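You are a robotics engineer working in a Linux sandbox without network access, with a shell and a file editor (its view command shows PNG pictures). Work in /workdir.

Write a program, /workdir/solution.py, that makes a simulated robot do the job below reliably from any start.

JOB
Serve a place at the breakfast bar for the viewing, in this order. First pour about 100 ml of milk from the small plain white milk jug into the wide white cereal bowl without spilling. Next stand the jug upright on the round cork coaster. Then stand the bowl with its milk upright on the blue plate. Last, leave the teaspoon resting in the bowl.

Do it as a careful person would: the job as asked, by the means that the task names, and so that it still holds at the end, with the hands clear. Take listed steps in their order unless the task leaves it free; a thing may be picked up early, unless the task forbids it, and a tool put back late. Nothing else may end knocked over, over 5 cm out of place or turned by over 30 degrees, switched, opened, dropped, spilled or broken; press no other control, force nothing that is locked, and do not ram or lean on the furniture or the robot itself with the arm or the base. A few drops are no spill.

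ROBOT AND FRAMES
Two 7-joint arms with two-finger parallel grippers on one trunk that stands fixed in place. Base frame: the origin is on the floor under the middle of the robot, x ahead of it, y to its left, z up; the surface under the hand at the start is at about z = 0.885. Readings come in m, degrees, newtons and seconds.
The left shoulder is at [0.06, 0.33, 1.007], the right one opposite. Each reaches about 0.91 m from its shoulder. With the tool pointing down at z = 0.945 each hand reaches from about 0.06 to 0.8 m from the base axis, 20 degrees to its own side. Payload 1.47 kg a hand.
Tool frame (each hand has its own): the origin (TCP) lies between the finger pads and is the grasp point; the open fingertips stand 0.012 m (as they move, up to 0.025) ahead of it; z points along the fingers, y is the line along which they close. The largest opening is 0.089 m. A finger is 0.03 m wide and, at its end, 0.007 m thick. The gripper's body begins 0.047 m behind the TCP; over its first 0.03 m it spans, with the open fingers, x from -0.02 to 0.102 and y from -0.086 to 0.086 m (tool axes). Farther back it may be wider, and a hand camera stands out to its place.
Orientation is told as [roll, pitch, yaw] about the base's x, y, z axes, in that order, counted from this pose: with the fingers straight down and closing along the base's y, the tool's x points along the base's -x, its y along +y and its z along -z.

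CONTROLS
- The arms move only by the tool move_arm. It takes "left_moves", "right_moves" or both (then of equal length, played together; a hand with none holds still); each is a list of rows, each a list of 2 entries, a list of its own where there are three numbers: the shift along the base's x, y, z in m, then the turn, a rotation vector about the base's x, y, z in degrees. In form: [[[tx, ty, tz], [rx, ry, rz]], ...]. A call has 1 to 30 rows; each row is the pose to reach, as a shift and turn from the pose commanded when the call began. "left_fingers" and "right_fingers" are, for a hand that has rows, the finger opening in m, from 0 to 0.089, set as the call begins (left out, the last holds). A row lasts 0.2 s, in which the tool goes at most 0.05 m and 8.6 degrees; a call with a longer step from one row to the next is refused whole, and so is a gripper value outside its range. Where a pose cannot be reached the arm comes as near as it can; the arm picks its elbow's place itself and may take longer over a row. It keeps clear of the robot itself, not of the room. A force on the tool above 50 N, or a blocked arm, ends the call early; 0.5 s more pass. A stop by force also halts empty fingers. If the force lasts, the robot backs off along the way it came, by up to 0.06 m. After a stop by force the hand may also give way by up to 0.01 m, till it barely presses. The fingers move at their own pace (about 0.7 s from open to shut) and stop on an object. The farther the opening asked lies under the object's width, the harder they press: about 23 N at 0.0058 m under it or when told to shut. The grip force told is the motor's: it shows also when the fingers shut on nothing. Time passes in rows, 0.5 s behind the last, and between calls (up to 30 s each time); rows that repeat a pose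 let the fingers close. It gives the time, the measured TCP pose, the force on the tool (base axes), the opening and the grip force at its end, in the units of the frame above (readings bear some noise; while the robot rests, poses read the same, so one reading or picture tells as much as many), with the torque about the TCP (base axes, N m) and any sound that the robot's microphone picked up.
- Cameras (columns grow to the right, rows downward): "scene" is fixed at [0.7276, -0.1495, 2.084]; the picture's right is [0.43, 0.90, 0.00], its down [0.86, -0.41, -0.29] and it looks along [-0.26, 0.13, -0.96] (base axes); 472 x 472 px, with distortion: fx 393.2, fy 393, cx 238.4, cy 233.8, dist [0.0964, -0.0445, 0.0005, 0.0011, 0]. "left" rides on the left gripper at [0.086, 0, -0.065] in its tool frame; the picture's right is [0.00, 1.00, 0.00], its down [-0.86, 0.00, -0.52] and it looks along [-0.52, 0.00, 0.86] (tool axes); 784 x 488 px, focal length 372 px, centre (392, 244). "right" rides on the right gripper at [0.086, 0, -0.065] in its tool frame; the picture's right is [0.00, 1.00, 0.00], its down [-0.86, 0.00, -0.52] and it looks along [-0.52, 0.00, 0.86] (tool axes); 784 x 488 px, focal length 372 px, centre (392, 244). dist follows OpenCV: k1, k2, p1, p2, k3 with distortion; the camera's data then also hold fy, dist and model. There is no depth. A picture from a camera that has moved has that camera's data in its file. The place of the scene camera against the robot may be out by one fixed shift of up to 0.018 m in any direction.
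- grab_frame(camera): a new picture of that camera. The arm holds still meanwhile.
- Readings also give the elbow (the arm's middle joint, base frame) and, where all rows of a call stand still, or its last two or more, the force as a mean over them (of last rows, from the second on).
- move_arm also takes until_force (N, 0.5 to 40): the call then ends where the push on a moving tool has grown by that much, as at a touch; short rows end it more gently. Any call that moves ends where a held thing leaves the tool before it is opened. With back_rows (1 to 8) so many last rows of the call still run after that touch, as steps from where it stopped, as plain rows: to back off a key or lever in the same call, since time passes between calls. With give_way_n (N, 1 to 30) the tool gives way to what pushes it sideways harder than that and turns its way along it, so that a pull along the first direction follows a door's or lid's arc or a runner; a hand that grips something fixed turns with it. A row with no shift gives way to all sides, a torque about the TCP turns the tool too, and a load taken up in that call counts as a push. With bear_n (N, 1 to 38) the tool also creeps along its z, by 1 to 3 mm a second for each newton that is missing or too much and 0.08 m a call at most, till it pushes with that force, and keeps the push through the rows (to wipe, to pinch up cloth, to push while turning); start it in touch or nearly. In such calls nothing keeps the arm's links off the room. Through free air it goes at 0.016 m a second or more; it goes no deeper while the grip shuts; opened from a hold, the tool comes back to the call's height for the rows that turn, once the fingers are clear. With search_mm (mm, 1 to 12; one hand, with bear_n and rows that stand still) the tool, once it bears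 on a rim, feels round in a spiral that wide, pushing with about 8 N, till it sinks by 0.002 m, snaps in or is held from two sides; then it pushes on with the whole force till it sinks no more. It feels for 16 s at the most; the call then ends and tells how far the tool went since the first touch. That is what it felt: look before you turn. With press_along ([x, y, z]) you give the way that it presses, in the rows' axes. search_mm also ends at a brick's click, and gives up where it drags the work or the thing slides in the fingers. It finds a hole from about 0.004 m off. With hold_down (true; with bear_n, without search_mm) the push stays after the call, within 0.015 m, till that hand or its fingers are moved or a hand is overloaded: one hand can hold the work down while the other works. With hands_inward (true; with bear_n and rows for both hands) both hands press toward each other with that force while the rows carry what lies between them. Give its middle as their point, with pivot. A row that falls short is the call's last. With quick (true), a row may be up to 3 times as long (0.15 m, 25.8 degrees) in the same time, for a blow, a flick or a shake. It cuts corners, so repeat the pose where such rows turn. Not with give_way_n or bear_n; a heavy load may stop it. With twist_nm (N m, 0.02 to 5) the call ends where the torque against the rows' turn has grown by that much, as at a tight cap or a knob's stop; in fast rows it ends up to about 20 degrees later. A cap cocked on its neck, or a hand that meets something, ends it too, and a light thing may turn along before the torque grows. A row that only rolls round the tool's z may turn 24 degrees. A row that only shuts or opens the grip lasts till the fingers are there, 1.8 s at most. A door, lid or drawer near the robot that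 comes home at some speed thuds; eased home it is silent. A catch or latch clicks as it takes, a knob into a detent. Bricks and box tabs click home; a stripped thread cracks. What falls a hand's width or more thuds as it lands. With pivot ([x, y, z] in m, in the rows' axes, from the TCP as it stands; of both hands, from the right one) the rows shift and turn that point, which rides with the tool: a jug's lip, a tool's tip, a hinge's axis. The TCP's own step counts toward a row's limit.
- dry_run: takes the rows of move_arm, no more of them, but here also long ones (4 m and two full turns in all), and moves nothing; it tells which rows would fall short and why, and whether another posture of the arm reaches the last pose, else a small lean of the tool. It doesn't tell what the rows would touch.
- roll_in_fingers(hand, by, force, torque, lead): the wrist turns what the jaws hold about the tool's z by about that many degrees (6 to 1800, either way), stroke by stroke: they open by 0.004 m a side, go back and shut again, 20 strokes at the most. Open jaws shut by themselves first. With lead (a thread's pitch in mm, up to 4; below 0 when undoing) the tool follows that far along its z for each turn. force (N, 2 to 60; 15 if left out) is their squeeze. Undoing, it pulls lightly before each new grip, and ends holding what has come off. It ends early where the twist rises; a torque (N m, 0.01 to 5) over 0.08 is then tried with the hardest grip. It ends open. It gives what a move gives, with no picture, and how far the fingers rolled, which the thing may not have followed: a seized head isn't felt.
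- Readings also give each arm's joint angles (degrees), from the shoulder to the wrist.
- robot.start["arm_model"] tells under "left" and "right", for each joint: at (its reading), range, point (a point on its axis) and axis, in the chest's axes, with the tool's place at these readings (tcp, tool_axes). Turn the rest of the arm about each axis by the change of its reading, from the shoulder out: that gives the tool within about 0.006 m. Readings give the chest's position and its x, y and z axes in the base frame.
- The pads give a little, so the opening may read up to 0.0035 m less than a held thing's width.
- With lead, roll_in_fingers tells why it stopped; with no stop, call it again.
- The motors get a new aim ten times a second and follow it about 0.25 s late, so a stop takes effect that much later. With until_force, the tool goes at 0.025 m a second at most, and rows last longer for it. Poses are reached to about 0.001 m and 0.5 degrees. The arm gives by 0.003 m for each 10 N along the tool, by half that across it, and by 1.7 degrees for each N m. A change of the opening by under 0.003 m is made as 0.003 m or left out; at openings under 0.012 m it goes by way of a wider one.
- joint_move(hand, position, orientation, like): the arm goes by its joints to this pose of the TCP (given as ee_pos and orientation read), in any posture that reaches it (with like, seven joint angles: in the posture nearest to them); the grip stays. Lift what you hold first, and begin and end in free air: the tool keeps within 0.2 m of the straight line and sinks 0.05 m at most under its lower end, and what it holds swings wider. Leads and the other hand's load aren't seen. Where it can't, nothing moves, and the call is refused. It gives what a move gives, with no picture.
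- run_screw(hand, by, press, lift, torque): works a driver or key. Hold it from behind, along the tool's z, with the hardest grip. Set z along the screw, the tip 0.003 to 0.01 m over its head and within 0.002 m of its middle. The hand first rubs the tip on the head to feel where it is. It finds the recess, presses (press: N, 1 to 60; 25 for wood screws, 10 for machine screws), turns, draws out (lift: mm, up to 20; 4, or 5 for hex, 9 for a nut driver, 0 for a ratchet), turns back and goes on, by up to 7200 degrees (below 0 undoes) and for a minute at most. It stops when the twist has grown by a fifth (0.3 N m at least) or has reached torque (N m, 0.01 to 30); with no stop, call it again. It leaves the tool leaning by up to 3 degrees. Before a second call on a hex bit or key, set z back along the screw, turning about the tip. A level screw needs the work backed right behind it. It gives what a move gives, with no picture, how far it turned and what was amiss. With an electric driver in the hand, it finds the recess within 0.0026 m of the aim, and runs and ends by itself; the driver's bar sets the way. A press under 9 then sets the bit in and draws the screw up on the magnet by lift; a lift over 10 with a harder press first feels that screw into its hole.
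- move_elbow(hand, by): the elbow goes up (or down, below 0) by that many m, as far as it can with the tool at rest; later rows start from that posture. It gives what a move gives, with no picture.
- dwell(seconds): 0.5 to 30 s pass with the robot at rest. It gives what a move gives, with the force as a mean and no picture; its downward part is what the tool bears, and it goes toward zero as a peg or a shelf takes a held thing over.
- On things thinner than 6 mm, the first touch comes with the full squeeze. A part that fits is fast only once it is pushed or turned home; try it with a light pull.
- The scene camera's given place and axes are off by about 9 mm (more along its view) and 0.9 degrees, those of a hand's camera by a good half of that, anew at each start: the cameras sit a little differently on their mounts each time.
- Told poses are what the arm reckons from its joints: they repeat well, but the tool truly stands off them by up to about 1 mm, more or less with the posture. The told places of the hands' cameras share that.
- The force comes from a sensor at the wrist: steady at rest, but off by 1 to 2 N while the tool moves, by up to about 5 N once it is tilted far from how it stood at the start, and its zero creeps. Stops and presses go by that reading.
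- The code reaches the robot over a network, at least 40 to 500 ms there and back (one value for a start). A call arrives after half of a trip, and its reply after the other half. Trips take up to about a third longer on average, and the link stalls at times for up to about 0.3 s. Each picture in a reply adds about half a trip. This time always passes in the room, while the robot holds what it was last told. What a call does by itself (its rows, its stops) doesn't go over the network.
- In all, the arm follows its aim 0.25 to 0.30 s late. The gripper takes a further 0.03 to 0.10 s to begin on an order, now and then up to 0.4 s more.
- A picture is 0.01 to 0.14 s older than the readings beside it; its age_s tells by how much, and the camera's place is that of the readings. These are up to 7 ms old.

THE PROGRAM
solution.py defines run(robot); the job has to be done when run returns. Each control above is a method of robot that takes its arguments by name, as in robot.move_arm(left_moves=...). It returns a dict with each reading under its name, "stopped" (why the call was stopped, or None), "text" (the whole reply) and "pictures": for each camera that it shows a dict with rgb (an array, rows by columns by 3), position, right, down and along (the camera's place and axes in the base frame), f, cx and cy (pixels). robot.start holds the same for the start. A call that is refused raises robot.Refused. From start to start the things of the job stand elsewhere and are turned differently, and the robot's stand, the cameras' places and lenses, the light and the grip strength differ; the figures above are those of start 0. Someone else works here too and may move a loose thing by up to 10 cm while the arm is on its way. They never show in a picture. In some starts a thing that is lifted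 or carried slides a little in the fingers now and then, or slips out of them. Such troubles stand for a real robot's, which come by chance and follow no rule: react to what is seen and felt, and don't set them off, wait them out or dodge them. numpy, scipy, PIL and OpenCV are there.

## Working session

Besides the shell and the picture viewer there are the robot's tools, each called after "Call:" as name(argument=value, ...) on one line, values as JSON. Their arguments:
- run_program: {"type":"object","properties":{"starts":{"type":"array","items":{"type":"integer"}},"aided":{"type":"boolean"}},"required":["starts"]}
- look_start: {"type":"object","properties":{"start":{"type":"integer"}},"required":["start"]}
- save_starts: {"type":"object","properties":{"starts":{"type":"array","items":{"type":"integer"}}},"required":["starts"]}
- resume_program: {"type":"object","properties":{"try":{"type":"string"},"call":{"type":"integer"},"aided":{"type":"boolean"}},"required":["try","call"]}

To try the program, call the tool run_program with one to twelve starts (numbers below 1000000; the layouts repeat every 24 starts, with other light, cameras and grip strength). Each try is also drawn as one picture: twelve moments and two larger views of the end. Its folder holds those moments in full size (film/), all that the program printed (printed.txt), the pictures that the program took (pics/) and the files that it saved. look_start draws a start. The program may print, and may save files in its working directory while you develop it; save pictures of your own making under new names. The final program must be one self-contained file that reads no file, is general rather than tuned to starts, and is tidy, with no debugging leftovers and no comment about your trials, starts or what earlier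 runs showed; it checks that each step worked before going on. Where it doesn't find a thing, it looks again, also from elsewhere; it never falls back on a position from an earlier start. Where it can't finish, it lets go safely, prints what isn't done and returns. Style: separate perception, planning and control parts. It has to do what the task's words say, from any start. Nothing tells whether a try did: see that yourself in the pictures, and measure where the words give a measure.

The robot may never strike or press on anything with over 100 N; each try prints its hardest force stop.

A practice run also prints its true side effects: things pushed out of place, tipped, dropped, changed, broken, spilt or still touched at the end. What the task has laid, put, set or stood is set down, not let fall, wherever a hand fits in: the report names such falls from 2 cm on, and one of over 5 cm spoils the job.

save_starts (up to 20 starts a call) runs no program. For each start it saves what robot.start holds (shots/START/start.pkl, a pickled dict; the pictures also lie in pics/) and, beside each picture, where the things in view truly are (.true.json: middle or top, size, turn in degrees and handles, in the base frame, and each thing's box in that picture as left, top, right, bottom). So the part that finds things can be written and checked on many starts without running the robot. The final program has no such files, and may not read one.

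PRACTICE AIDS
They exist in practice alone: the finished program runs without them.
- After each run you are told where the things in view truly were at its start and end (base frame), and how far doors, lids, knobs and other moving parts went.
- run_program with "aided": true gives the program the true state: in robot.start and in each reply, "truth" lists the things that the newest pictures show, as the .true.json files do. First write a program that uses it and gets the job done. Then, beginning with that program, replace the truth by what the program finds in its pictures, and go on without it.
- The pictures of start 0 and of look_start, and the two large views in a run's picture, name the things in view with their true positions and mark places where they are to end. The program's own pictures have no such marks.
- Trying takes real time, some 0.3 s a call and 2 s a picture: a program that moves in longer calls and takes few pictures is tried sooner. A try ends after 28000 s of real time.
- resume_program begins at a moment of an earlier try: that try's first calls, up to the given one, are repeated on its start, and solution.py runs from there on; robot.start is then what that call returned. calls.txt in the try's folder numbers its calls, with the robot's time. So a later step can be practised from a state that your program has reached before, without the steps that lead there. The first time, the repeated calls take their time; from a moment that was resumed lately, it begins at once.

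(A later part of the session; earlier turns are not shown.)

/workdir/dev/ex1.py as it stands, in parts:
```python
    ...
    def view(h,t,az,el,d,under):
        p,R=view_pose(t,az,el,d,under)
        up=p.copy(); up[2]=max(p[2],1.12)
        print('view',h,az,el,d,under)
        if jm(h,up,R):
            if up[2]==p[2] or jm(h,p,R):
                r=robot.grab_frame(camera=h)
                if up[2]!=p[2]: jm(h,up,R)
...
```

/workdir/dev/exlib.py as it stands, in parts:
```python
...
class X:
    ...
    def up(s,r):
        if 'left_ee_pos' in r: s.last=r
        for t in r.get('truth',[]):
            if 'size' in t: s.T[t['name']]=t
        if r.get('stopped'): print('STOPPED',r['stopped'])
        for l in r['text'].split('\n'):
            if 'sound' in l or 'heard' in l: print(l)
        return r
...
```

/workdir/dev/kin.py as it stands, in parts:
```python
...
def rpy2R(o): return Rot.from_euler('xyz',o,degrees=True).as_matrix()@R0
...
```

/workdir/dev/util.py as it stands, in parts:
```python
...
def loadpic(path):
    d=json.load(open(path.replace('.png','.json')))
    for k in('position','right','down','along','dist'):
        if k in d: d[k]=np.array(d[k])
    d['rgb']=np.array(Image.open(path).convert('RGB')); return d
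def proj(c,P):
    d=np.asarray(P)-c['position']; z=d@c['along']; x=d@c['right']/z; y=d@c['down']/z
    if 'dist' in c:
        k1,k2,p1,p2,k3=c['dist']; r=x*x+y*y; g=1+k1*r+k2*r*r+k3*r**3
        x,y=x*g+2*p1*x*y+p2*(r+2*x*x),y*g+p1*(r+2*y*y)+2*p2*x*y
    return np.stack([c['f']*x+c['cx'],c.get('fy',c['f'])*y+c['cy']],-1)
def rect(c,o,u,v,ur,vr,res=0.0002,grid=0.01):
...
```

View /workdir/pics/m0.png

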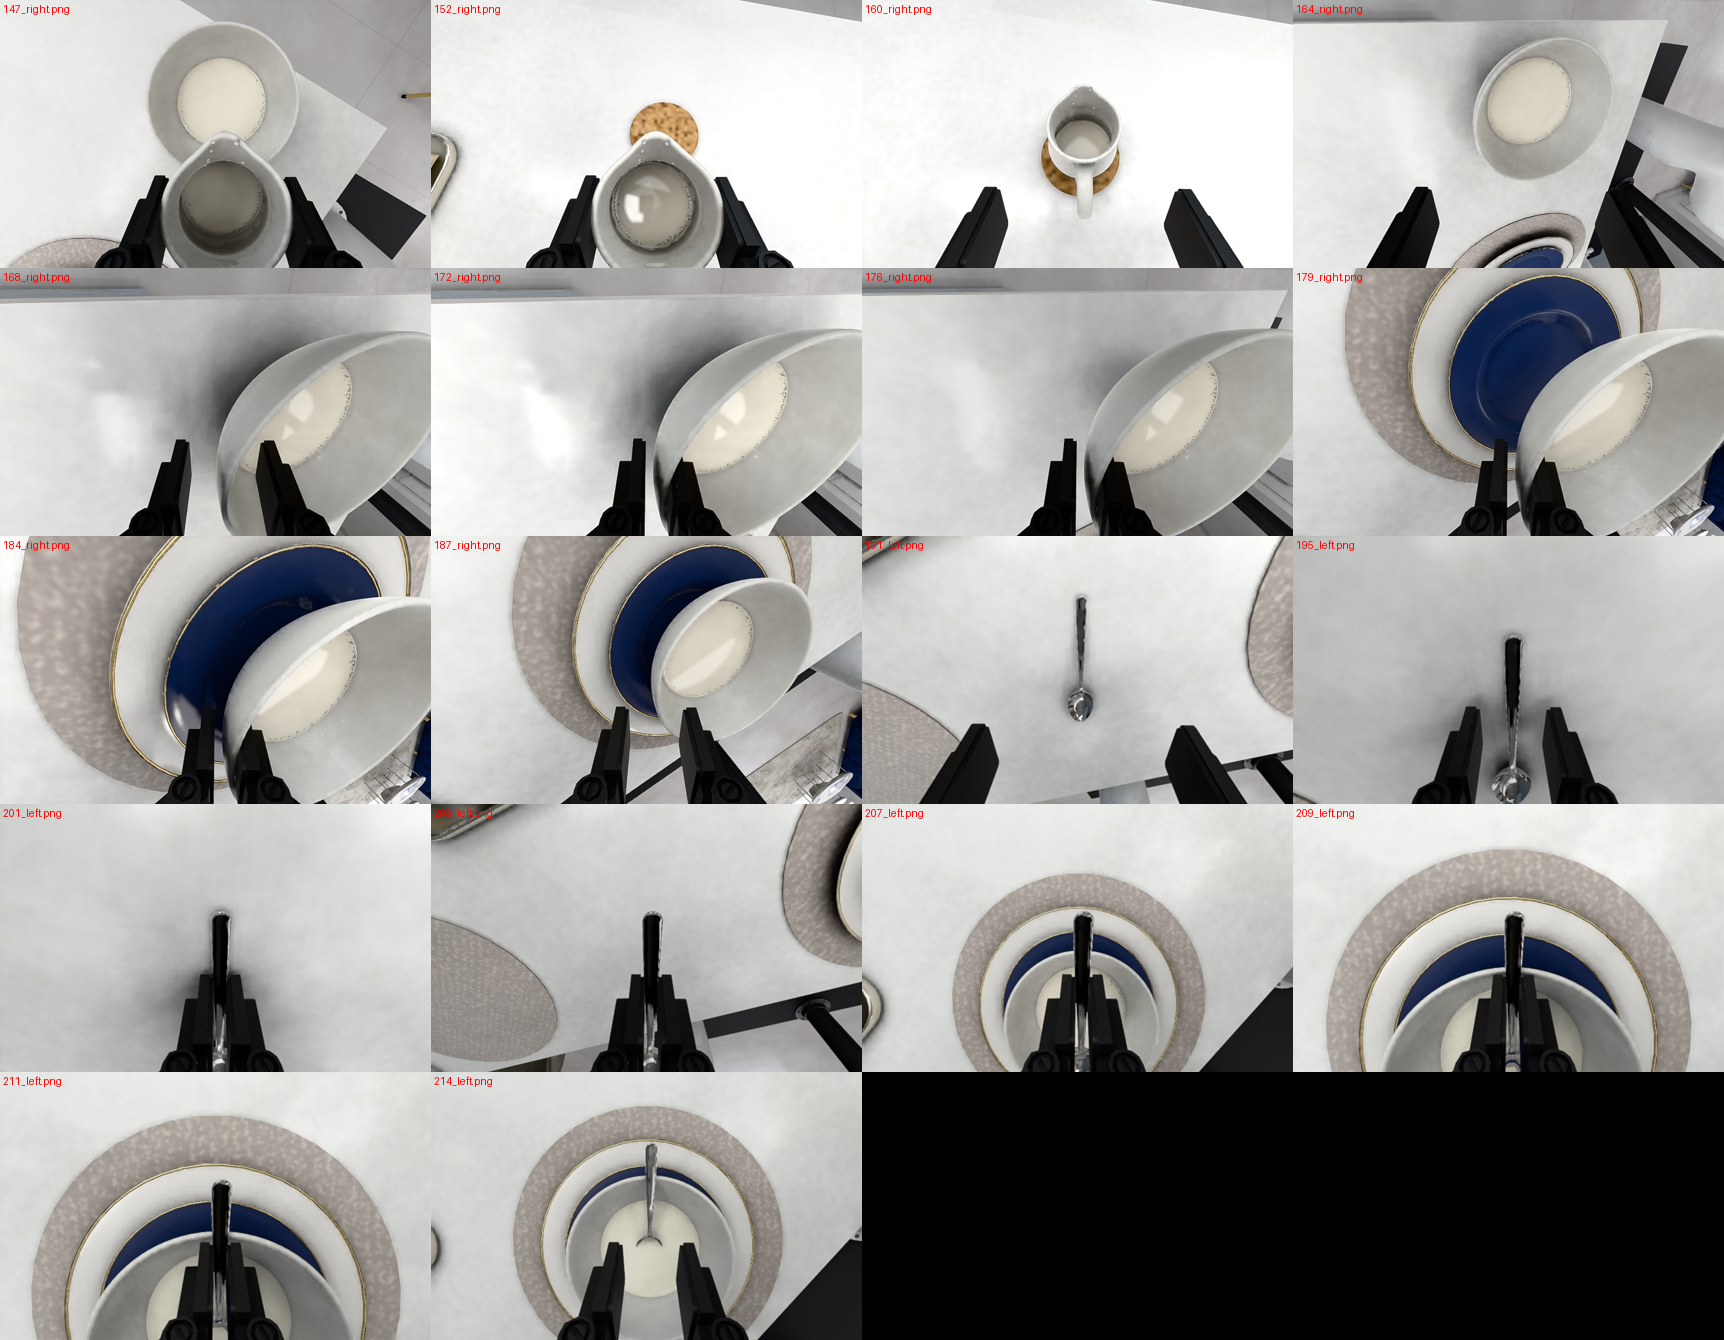

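```bash
cd /workdir/dev; python3 - <<'E'
from util import *
from kin import *
import pickle
np.set_printoptions(precision=4,suppress=True)
ims=[]
off=[]
for s in range(40):
    d=pickle.load(open(f'../shots/{s}/start.pkl','rb'))
    for h in('left','right'):
        c=d['pictures'][h]; R=rpy2R(d[h+'_orientation']); p=np.array(d[h+'_ee_pos'])
        off.append(np.r_[R.T@(c['position']-p),R.T@c['along'],R.T@c['right'],c['f'],c['cx'],c['cy'],d[h+'_finger_gap']])
        if s in(0,3,5) :
            im=cv2.resize(np.clip((c['rgb'][290:,60:330]/255.)**0.5*255,0,255).astype(np.uint8),None,fx=2.2,fy=2.2,interpolation=cv2.INTER_CUBIC)
            for P in ([.015,-.0444,.012],[-.015,-.0444,.012],[.015,-.0514,.012],[-.015,-.0444,-.02],[.015,-.0444,-.02]):
                u=(proj(c,p+R@P)-[60,290])*2.2
                cv2.drawMarker(im,tuple(int(x) for x in u),(255,0,0),cv2.MARKER_CROSS,9,1)
            ims.append(im)
off=np.array(off); print(off.mean(0),off.std(0),off.min(0),off.max(0),sep='\n')
Image.fromarray(np.vstack([np.hstack(ims[:3]),np.hstack(ims[3:])])).save('../pics/r.png')
D='../runs/006_start9/pics/'
o=[0.742+0.0165,0.047,0.985]
ims=[rect(loadpic(D+f),o,[1,0,0],[0,1,0],(-.08,.06),(-.05,.05),res=0.0002) for f in('004_right.png','006_right.png','032_right.png')]
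ims.append(rect(loadpic('../runs/007_start9/pics/147_right.png'),[0.364,-0.442,0.953],[1,0,0],[0,1,0],(-.098,.098),(-.07,.07),res=0.00028)[:500,:700])
Image.fromarray(np.vstack([np.hstack(ims[:2]),np.hstack(ims[2:])])).save('../pics/r2.png')
E
```

```text
[  0.0863  -0.      -0.0641  -0.5171  -0.0001   0.8559  -0.0001   1.
   0.0001 372.1    392.     244.       0.0888]
[0.0008 0.0006 0.0004 0.0008 0.001  0.0005 0.001  0.     0.001  0.
 0.     0.     0.0001]
[  0.0842  -0.0014  -0.0647  -0.5191  -0.0029   0.8547  -0.0025   1.
  -0.002  372.1    392.     244.       0.0887]
[  0.0883   0.0012  -0.0621  -0.5153   0.0026   0.857    0.0022   1.
   0.003  372.1    392.     244.       0.089 ]
```

View /workdir/pics/r.png

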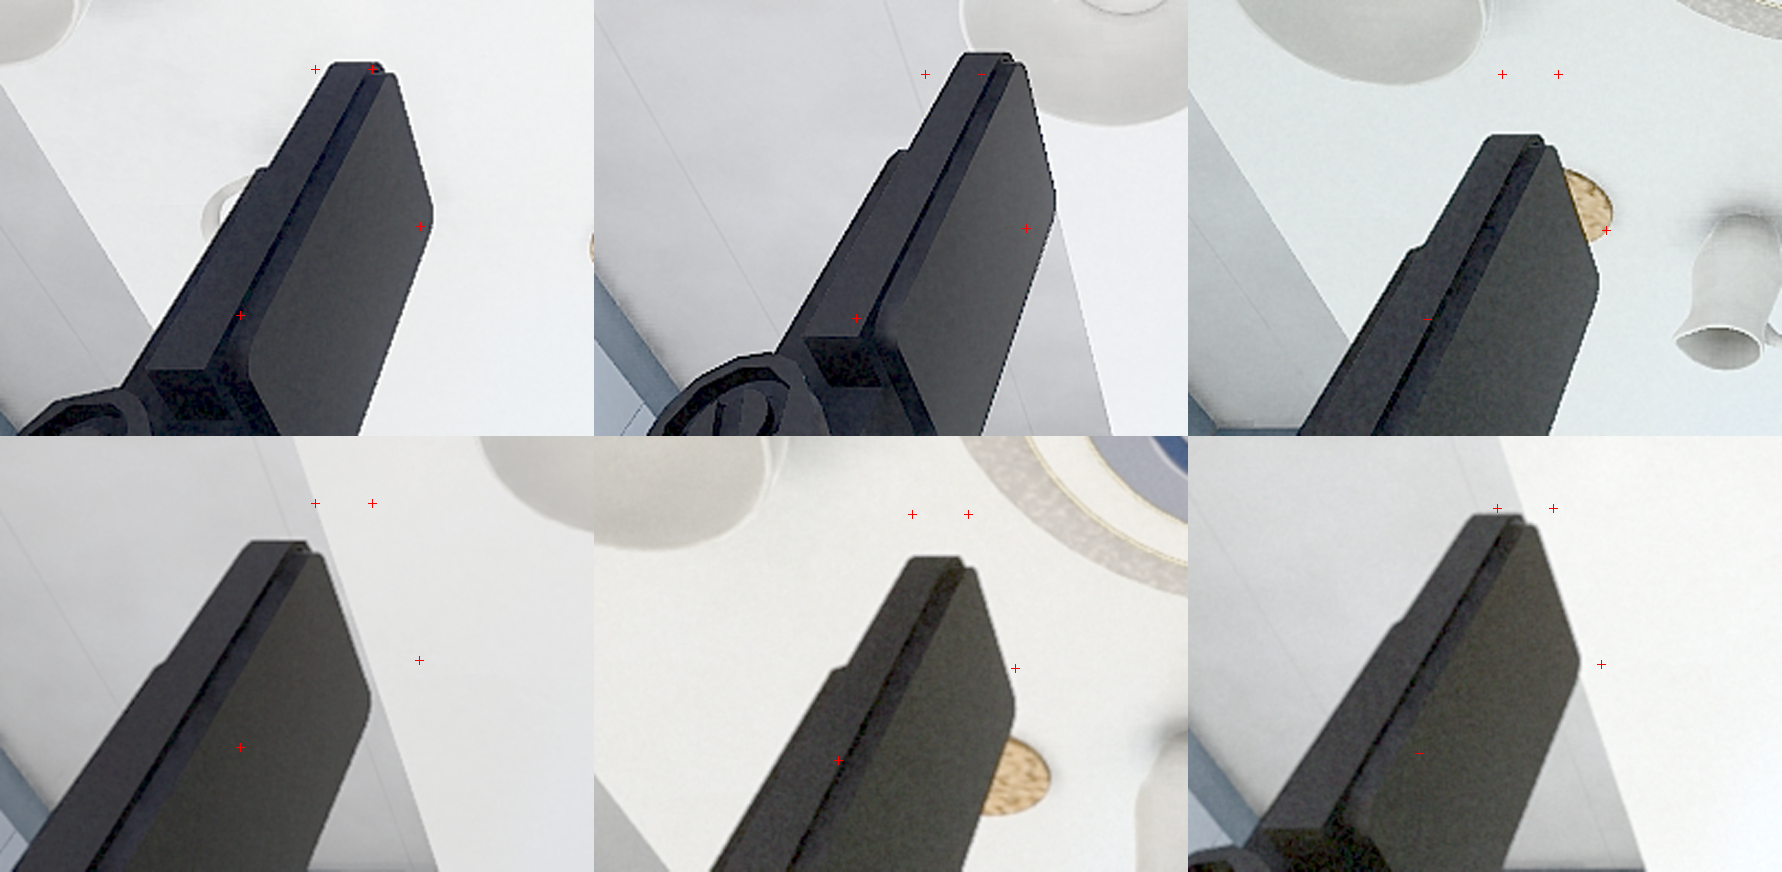

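View /workdir/pics/r2.png

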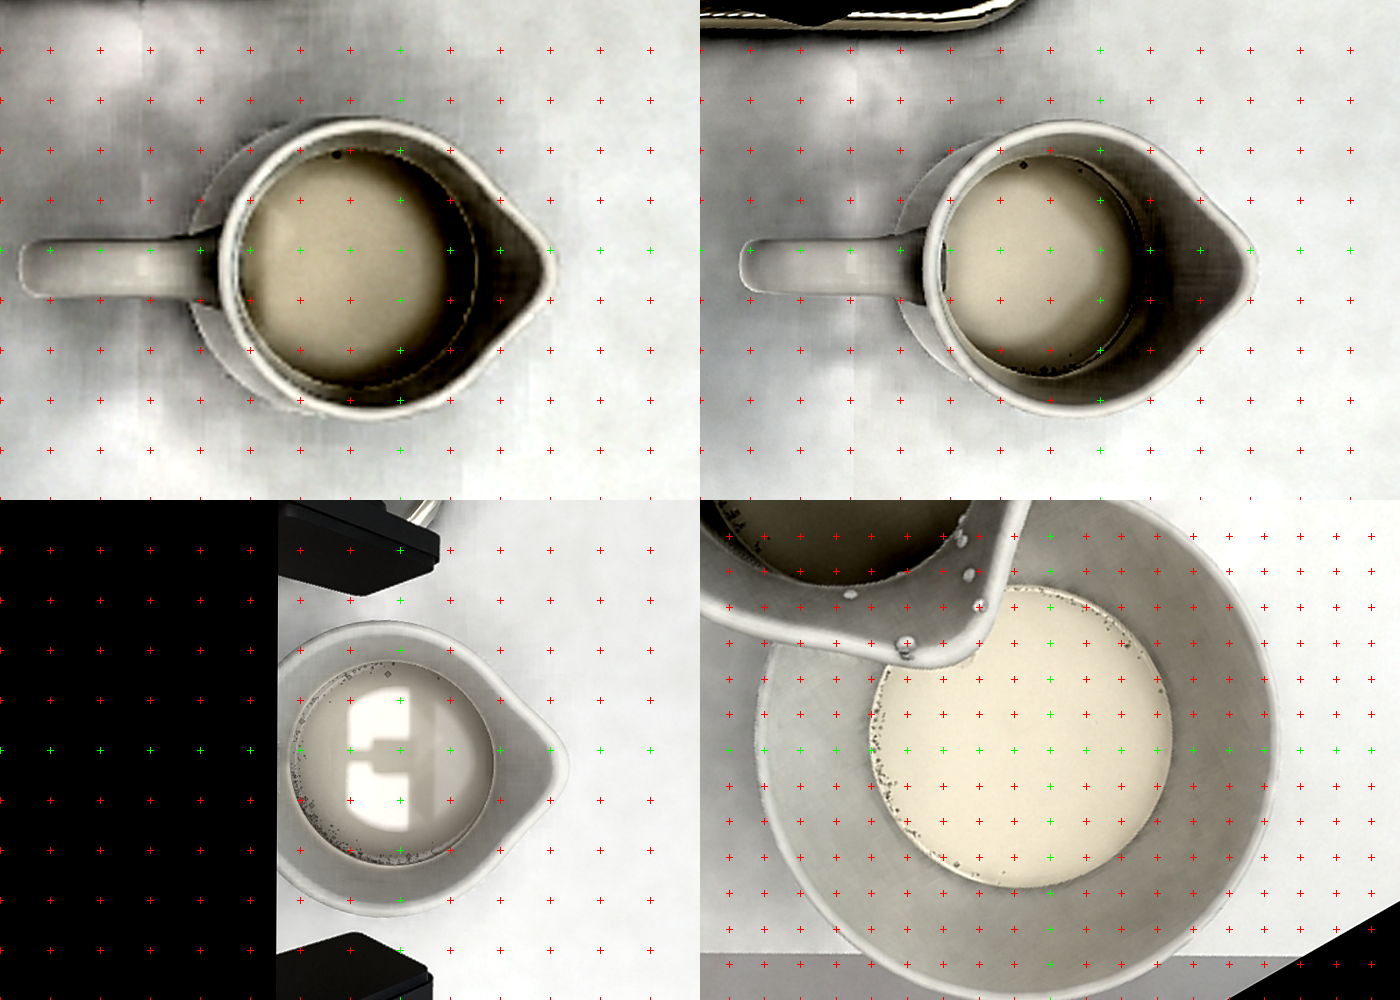

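```bash
cd /workdir/dev; cat > p0_head.py <<'E'
"""Serve a place at the breakfast bar.

Pour 100 ml of milk from the jug into the bowl, stand the jug on the coaster,
stand the bowl on the blue plate and leave the teaspoon resting in the bowl.

Parts: geometry, shapes, perception, planning, control, the job.
Lengths are in metres, angles in degrees; a pose is a 4 x 4 matrix.
"""
from collections import namedtuple

import cv2
import numpy as np
from scipy.spatial.transform import Rotation

# =============================================================================
# Geometry
# =============================================================================

TOOL_DOWN = np.diag([-1.0, 1.0, -1.0])  # tool axes at orientation [0, 0, 0]
inv = np.linalg.inv


def pose_of(position=(0, 0, 0), axes=None):
    pose = np.eye(4)
    pose[:3, 3] = position
    if axes is not None:
        pose[:3, :3] = axes
    return pose


def shift(x=0.0, y=0.0, z=0.0):
    return pose_of((x, y, z))


def turn(axis, angle):
    return pose_of(axes=Rotation.from_euler(axis, angle, degrees=True).as_matrix())


def standing(xy, height, heading=0.0):
    """Pose of an upright thing whose foot is at this place."""
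    return shift(xy[0], xy[1], height) @ turn("z", heading)


def aimed(heading, pitch):
    """Tool pointing along a heading and pitched down, its camera on top."""
    return turn("z", heading) @ turn("y", pitch) @ pose_of(axes=[[0, 0, 1], [0, -1, 0], [1, 0, 0]])


def moved(pose, points):
    """Points (n, 3) carried by one pose or by a stack of poses."""
    return points @ np.swapaxes(pose[..., :3, :3], -1, -2) + pose[..., None, :3, 3]


def wrapped(angle):
    return (angle + 180.0) % 360.0 - 180.0


def bearing(vector):
    return np.degrees(np.arctan2(vector[..., 1], vector[..., 0]))


def heading_of(pose):
    return bearing(pose[..., :3, 0])


def tilt_of(pose):
    return np.degrees(np.arccos(np.clip(pose[2, 2], -1, 1)))


def apart(a, b):
    """Level distance between two poses."""
    return np.linalg.norm(a[:2, 3] - b[:2, 3])


def turned_by(a, b):
    return np.degrees(Rotation.from_matrix(a[:3, :3] @ b[:3, :3].T).magnitude())


def ring(radius, height, count):
    angle = np.linspace(-np.pi, np.pi, count, endpoint=False)
    return np.c_[radius * np.cos(angle), radius * np.sin(angle), np.full(count, height)]


def box(xs, ys, zs):
    return np.array([(x, y, z) for x in xs for y in ys for z in zs], float)


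# =============================================================================
# Shapes
#
# A thing's frame has its origin in the middle of its foot, with z up.  The
# jug's x points to its spout, the spoon's x from its handle to its head.
# =============================================================================

BAR = 0.885  # height of the bar top

JUG_HEIGHT, JUG_RIM, JUG_WALL, JUG_SPOUT = 0.1, 0.0297, 0.0029, 0.008
JUG_HANDLE = np.array([(-0.033, 0.088), (-0.039, 0.0905), (-0.045, 0.091), (-0.053, 0.0895),
                       (-0.060, 0.086), (-0.066, 0.080), (-0.0705, 0.070)])  # its back: x, z
JUG_HANDLE_WIDTH = 0.0115
BOWL_HEIGHT, BOWL_RIM, BOWL_WALL = 0.068, 0.0742, 0.002
COASTER_HEIGHT, COASTER_RIM = 0.006, 0.05
PLATE_HEIGHT, PLATE_RIM, PLATE_WELL = 0.028, 0.0935, 0.013  # it lies on a larger plate
SPOON_HEIGHT = 0.008

# An edge to look for: points on it, its direction there, and the sign of the
# change in brightness from its left to its right (0 where that isn't known).
Outline = namedtuple("Outline", "points tangents signs")


def outline(points, sign, closed=False):
    points = np.asarray(points, float)
    step = np.roll(points, -1, 0) - np.roll(points, 1, 0) if closed else np.gradient(points, axis=0)
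    tangents = step / np.linalg.norm(step, axis=1, keepdims=True)
    return Outline(points, tangents, np.full(len(points), sign))


def joined(*outlines):
    return Outline(*(np.concatenate(parts) for parts in zip(*outlines)))


def jug_rim(inset, count=72):
    angle = np.linspace(-180, 180, count, endpoint=False)
    radius = JUG_RIM - inset + JUG_SPOUT * np.exp(-np.abs(angle / 20.0) ** 1.6)
    return ring(radius, JUG_HEIGHT, count)


def jug_outline():
    along = np.linspace(0.5, len(JUG_HANDLE) - 1, 16)
    x, z = (np.interp(along, np.arange(len(JUG_HANDLE)), JUG_HANDLE[:, i]) for i in (0, 1))
    sides = [outline(np.c_[x, np.full(len(x), side * JUG_HANDLE_WIDTH / 2), z - 0.002], 0)
             for side in (-1, 1)]
    return joined(outline(jug_rim(JUG_WALL), 1, True), outline(jug_rim(0.0), 0, True), *sides)


def finger_outline():
    """Edges of the fully open fingers as the hand's camera sees them, in the tool frame."""
    edges = FINGER_EDGES
    parts = []
    for start, end in np.array(edges):
        points = np.linspace(start, end, 12)
        parts += [outline(points, 1), outline(points * (1, -1, 1), -1)]
    return joined(*parts)


FINGER_EDGES = [((0.012, 0.0444, 0.012), (-0.011, 0.0444, 0.012)),
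                ((-0.015, 0.0444, 0.008), (-0.015, 0.0444, -0.012)),
                ((0.016, 0.0505, 0.012), (0.016, 0.0475, 0.012)),
                ((0.016, 0.052, 0.002), (0.016, 0.052, 0.010)),
                ((0.016, 0.053, -0.016), (0.016, 0.053, -0.003))]
JUG_OUTLINE = jug_outline()
BOWL_OUTLINE = outline(ring(BOWL_RIM - BOWL_WALL / 2, BOWL_HEIGHT, 120), 0, True)
COASTER_OUTLINE = outline(ring(COASTER_RIM, COASTER_HEIGHT, 72), -1, True)
PLATE_OUTLINE = outline(ring(PLATE_RIM, PLATE_HEIGHT, 120), 1, True)
E
cat > p1_view.py <<'E'


# =============================================================================
# Perception
# =============================================================================

Sighting = namedtuple("Sighting", "pose score")


class View:
    """A picture together with the place of the camera that took it."""

    def __init__(self, picture, correction=np.eye(4)):
        told = pose_of(picture["position"],
                       np.c_[picture["right"], picture["down"], picture["along"]])
        self.camera = told @ correction
        self.focal = np.array([picture["f"], picture.get("fy", picture["f"])])
        self.centre = np.array([picture["cx"], picture["cy"]]) - 0.5
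        self.distortion = picture.get("dist")
        rgb = cv2.GaussianBlur(picture["rgb"].astype(np.float32), (0, 0), 0.8)
        grey = rgb.mean(axis=2)
        white = np.median(rgb[grey >= np.percentile(grey, 60)], axis=0)
        logs = np.log(rgb / white.astype(np.float32) + 0.05)
        self.light = logs.mean(axis=2)  # log of the brightness: near 0 on the bar
        self.warmth = logs[..., 0] - logs[..., 2]  # red against blue: near 0 on white
        self.clear = np.ones(grey.shape, np.uint8)  # 0 where something hides the bar

    def pixels(self, points):
        local = (points - self.camera[:3, 3]) @ self.camera[:3, :3]
        flat = np.clip(local[..., :2] / np.maximum(local[..., 2:], 1e-3), -3, 3)
        if self.distortion is not None:
            k1, k2, p1, p2, k3 = self.distortion
            x, y = flat[..., 0], flat[..., 1]
            r = np.minimum(x * x + y * y, 1.5)
            gain = 1 + k1 * r + k2 * r ** 2 + k3 * r ** 3
            flat = np.stack([x * gain + 2 * p1 * x * y + p2 * (r + 2 * x * x),
                             y * gain + p1 * (r + 2 * y * y) + 2 * p2 * x * y], -1)
        return flat * self.focal + self.centre

    def hide(self, points, margin=6):
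        """Leave out of every search what the hull of these points covers."""
        hull = cv2.convexHull(np.round(self.pixels(points)).astype(np.int32))
        cv2.fillConvexPoly(self.clear, hull, 0)
        cv2.polylines(self.clear, [hull], True, 0, 2 * margin)

    def sample(self, image, pixels):
        pixels = pixels.astype(np.float32)
        return cv2.remap(image, pixels[..., 0], pixels[..., 1], cv2.INTER_LINEAR,
                         borderMode=cv2.BORDER_REPLICATE)

    def shows(self, pixels):
        pixels = pixels.astype(np.float32)
        return cv2.remap(self.clear, pixels[..., 0], pixels[..., 1], cv2.INTER_NEAREST) > 0

    def grain(self, point):
        """Length that one pixel covers at a point."""
        return max((point - self.camera[:3, 3]) @ self.camera[:3, 2], 0.05) / self.focal[0]


class Plan:
    """A view redrawn from above on a level plane: rows run along y, columns along x."""

    def __init__(self, view, centre, half, height, cell):
        steps = np.arange(-round(half / cell), round(half / cell) + 1) * cell
        self.xy = np.stack(np.meshgrid(steps + centre[0], steps + centre[1]), -1)
        self.cell = cell
        pixels = view.pixels(np.dstack([self.xy, np.full(self.xy.shape[:2], height)]))
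        blur = 0.5 * cell / view.grain(np.array([centre[0], centre[1], height]))
        self.light, self.warmth = (
            view.sample(cv2.GaussianBlur(image, (0, 0), blur) if blur > 0.7 else image, pixels)
            for image in (view.light, view.warmth))
        self.seen = view.shows(pixels).astype(np.float32)

    def offsets(self, reach):
        steps = np.arange(-round(reach / self.cell), round(reach / self.cell) + 1) * self.cell
        return np.meshgrid(steps, steps)

    def mean_under(self, image, kernel, least=0.35):
        """Mean of the image under a kernel at each place; NaN where too little is seen."""
        kernel = kernel.astype(np.float32) / kernel.sum()
        share = correlate(self.seen, kernel)
        total = correlate(image * self.seen, kernel)
        return np.where(share > least, total / np.maximum(share, 1e-3), np.nan)

    def band(self, inner, outer):
        distance = np.hypot(*self.offsets(outer))
        return (distance >= inner) & (distance <= outer)

    def roundness(self, radius):
        """How well edges, faint or strong, lie along a circle about each place."""
        gx, gy = (cv2.Sobel(self.light, cv2.CV_32F, *d) / 8 for d in ((1, 0), (0, 1)))
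        weight = self.seen / (gx * gx + gy * gy + 0.008 ** 2)
        x, y = self.offsets(radius + 3 * self.cell)
        kernel = np.exp(-0.5 * ((np.hypot(x, y) - radius) / (0.8 * self.cell)) ** 2)
        kernel /= kernel.sum()
        twice = 2 * np.arctan2(y, x)
        total = (correlate((gx * gx - gy * gy) * weight, kernel * np.cos(twice))
                 + correlate(2 * gx * gy * weight, kernel * np.sin(twice)))
        return total / np.maximum(correlate(self.seen, kernel), 0.6)

    def peaks(self, score, count, spacing):
        """Places of the highest scores, as (row, column)."""
        score = np.nan_to_num(score, nan=-np.inf)
        found = []
        while len(found) < count and score.max() > -np.inf:
            index = np.unravel_index(score.argmax(), score.shape)
            found.append(index)
            score = np.where(np.linalg.norm(self.xy - self.xy[index], axis=2) < spacing,
                             -np.inf, score)
        return found


def correlate(image, kernel):
    return cv2.filter2D(image.astype(np.float32), -1, kernel.astype(np.float32),
                        borderType=cv2.BORDER_CONSTANT)


def edge_profiles(view, image, shape, pose, offsets):
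    """Slope of the image across each point of an outline, at offsets in pixels."""
    at = view.pixels(moved(pose, shape.points))
    along = view.pixels(moved(pose, shape.points + 1e-4 * shape.tangents)) - at
    along /= np.linalg.norm(along, axis=-1, keepdims=True) + 1e-12
    across = np.stack([-along[..., 1], along[..., 0]], -1)
    probes = (at[..., None, :] + offsets[:, None] * across[..., None, :]).reshape(
        -1, len(shape.points) * len(offsets), 2)
    a, b = (np.repeat(v.reshape(-1, len(shape.points), 2), len(offsets), 1) for v in (along, across))
    slope = sum(view.sample(image, probes + s * a + 0.75 * b) - view.sample(image, probes + s * a - 0.75 * b)
                for s in (-1.5, 0.0, 1.5)) / 4.5
    slope = slope.reshape(at.shape[:-1] + (len(offsets),))
    signs = shape.signs[:, None]
    slope = np.where(signs == 0, np.abs(slope), slope * signs)
    return slope, view.shows(probes).reshape(slope.shape), at, across


def edge_score(view, image, shape, poses):
    """Share of an outline, at each of many poses, that lies on edges."""
    slope, seen = edge_profiles(view, image, shape, poses, np.zeros(1))[:2]
    support = slope / np.sqrt(slope ** 2 + 0.01 ** 2) * seen
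    return support.sum(axis=(-1, -2)) / np.maximum(seen.sum(axis=(-1, -2)), 0.6 * len(shape.points))


def nudged(pose, step):
    return pose @ pose_of(step[:3], Rotation.from_rotvec(step[3:], degrees=True).as_matrix())


def fit_outline(view, image, shape, pose, play, spans):
    """Pull an outline onto the edges of an image.

    play tells how far the pose may be off, along and about its own axes; spans
    are the distances in pixels over which each round looks for edges.  The
    score is the share of the visible outline that ends on a clear edge.
    """
    play = np.asarray(play, float)
    state = np.zeros(6)  # in units of play
    for span in spans:
        offsets = np.linspace(-span, span, 4 * int(np.ceil(span)) + 1)
        now = nudged(pose, state * play)
        slope, seen, at, across = edge_profiles(view, image, shape, now, offsets)
        best = (slope * seen * np.exp(-0.5 * (offsets / span) ** 2))[:, 1:-1].argmax(axis=1) + 1
        rows = np.arange(len(best))
        low, top, high = (slope[rows, best + i] for i in (-1, 0, 1))
        bend = np.minimum(low - 2 * top + high, -1e-6)
        miss = offsets[best] + np.clip((low - high) / (2 * bend), -1, 1) * (offsets[1] - offsets[0])
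        trust = np.clip(top / 0.012, 0, 1) ** 2 * seen[rows, best]
        rates = np.stack([((view.pixels(moved(nudged(pose, (state + 1e-3 * unit) * play), shape.points))
                            - at) * across).sum(axis=1) / 1e-3 for unit in np.eye(6)], 1)
        step = np.zeros(6)
        for scale in (span, span / 2, span / 3, span / 3):
            weight = trust / (1 + ((miss - rates @ step) / scale) ** 2) ** 2
            step = np.linalg.solve(rates.T * weight @ rates + np.eye(6), rates.T * weight @ miss - state)
        state += step
    visible = seen[:, len(offsets) // 2]
    hits = trust * (np.abs(miss - rates @ step) < 0.6 * span)
    return Sighting(nudged(pose, state * play), hits.sum() / max(visible.sum(), 0.35 * len(visible)))
E
cat > fingerfit.py <<'E'
exec(open('p0_head.py').read()+open('p1_view.py').read())
import pickle
np.set_printoptions(precision=4,suppress=True,linewidth=150)
def toolpose(d,h): return pose_of(d[h+'_ee_pos'],Rotation.from_euler('xyz',d[h+'_orientation'],degrees=True).as_matrix()@TOOL_DOWN)
V=[]
for s in range(40):
    d=pickle.load(open(f'../shots/{s}/start.pkl','rb'))
    for h in('left','right'): V.append((View(d['pictures'][h]),toolpose(d,h)))
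def fit(v,T,shape):
    loc=inv(v.camera)@T
    sh=Outline(moved(loc,shape.points),shape.tangents@loc[:3,:3].T,shape.signs)
    r=fit_outline(v,v.light,sh,v.camera,[.004,.004,.004,.35,.35,.35],[40,30,20,10,5,3,2,2])
    return r,sh
E=np.array(FINGER_EDGES)
for it in range(6):
    FINGER_EDGES=E; shape=finger_outline(); res=[];st=[]
    for v,T in V:
        r,sh=fit(v,T,shape)
        off=np.linspace(-4,4,33)
        sl,seen,at,ac=edge_profiles(v,v.light,sh,r.pose,off)
        res.append(off[sl.argmax(1)]*sh.signs); D=inv(v.camera)@r.pose
        st.append(np.r_[D[:3,3],Rotation.from_matrix(D[:3,:3]).as_rotvec(degrees=True),r.score])
    st=np.array(st); res=np.array(res).reshape(-1,5,2,12)
    print('mean',np.median(st,0),'sd',st.std(0),'minscore',np.sort(st[:,6])[:5])
    m=np.median(res,axis=(0,2)); print(m[:,[0,5,11]].ravel())
    # move each end point across the line of sight so that mean camera error and residuals vanish
    v,T=V[0]; cam=inv(T)@v.camera; cam[:3,3]=(0.0863,0,-0.0641)
    mean=nudged(np.eye(4),np.median(st,0)[:6]); M=cam@mean@inv(cam)
    for e in range(5):
        t=E[e,1]-E[e,0]; a,b=np.polyfit(np.linspace(0,1,12),m[e],1)
        for k in range(2):
            P=E[e,k]; los=P-cam[:3,3]; n=np.cross(los,t); n/=np.linalg.norm(n)
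            E[e,k]=P+n*(b+a*k)*(los@cam[:3,2])/372
    E=moved(M,E.reshape(-1,3)).reshape(5,2,3) if True else E
print(np.round(E,5).tolist())
E
python3 fingerfit.py
```

```text
mean [ 0.0002  0.0018  0.0002 -0.0791 -0.0089 -0.0501  0.725 ] sd [0.0027 0.0031 0.0063 0.1426 0.2579 0.4228 0.1018] minscore [0.2079 0.3177 0.5254 0.5326 0.5798]
[-0.25 -0.25 -0.5  -3.   -3.25 -2.5   0.    0.    0.   -0.25 -0.25 -0.25  0.    0.   -3.25]
mean [ 0.0003  0.0003  0.0006  0.0271 -0.0346 -0.0372  0.9261] sd [0.003  0.0032 0.0064 0.1262 0.1906 0.363  0.1253] minscore [0.2215 0.3518 0.3983 0.785  0.8   ]
[ 0.    0.   -0.25  0.25  0.25  0.    0.    0.    0.    0.    0.    0.   -0.5   0.   -2.  ]
mean [ 0.0002  0.0002  0.0003  0.0496 -0.0354 -0.0394  0.9237] sd [0.003  0.0032 0.0064 0.1261 0.1888 0.3607 0.1167] minscore [0.3236 0.388  0.4095 0.75   0.8   ]
[-0.125  0.     0.     0.25   0.25   0.375  0.     0.     0.     0.     0.     0.    -0.375  0.25  -1.75 ]
mean [ 0.0002  0.0002  0.0002  0.0615 -0.0278 -0.0427  0.9152] sd [0.003  0.0032 0.0065 0.1215 0.1878 0.3608 0.1141] minscore [0.3605 0.3856 0.4114 0.7414 0.8   ]
[ 0.     0.     0.     0.25   0.25   0.25   0.     0.     0.     0.25   0.     0.    -0.5    0.375 -1.75 ]
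mean [ 0.0002  0.0002  0.0004  0.0638 -0.0323 -0.0427  0.9143] sd [0.003  0.0032 0.0065 0.1206 0.1939 0.365  0.1106] minscore [0.3962 0.4092 0.4125 0.75   0.8   ]
[ 0.     0.     0.     0.25   0.25   0.375  0.     0.     0.     0.     0.     0.25  -0.5    0.25  -1.75 ]
mean [ 0.0002  0.0002  0.0004  0.0412 -0.027  -0.041   0.9138] sd [0.003  0.0032 0.0065 0.1219 0.1914 0.3588 0.1246] minscore [0.2218 0.3496 0.4074 0.75   0.8   ]
[ 0.     0.     0.     0.     0.     0.25   0.     0.     0.     0.25   0.     0.    -0.375  0.5   -1.75 ]
[[[0.00875, 0.04549, 0.01263], [-0.01425, 0.04559, 0.01266]], [[-0.01802, 0.04608, 0.00874], [-0.01811, 0.04609, -0.01126]], [[0.01276, 0.05153, 0.01267], [0.01275, 0.04853, 0.01266]], [[0.01274, 0.05308, 0.00268], [0.01274, 0.05301, 0.01068]], [[0.01278, 0.05429, -0.01531], [0.01252, 0.05383, -0.00231]]]
```

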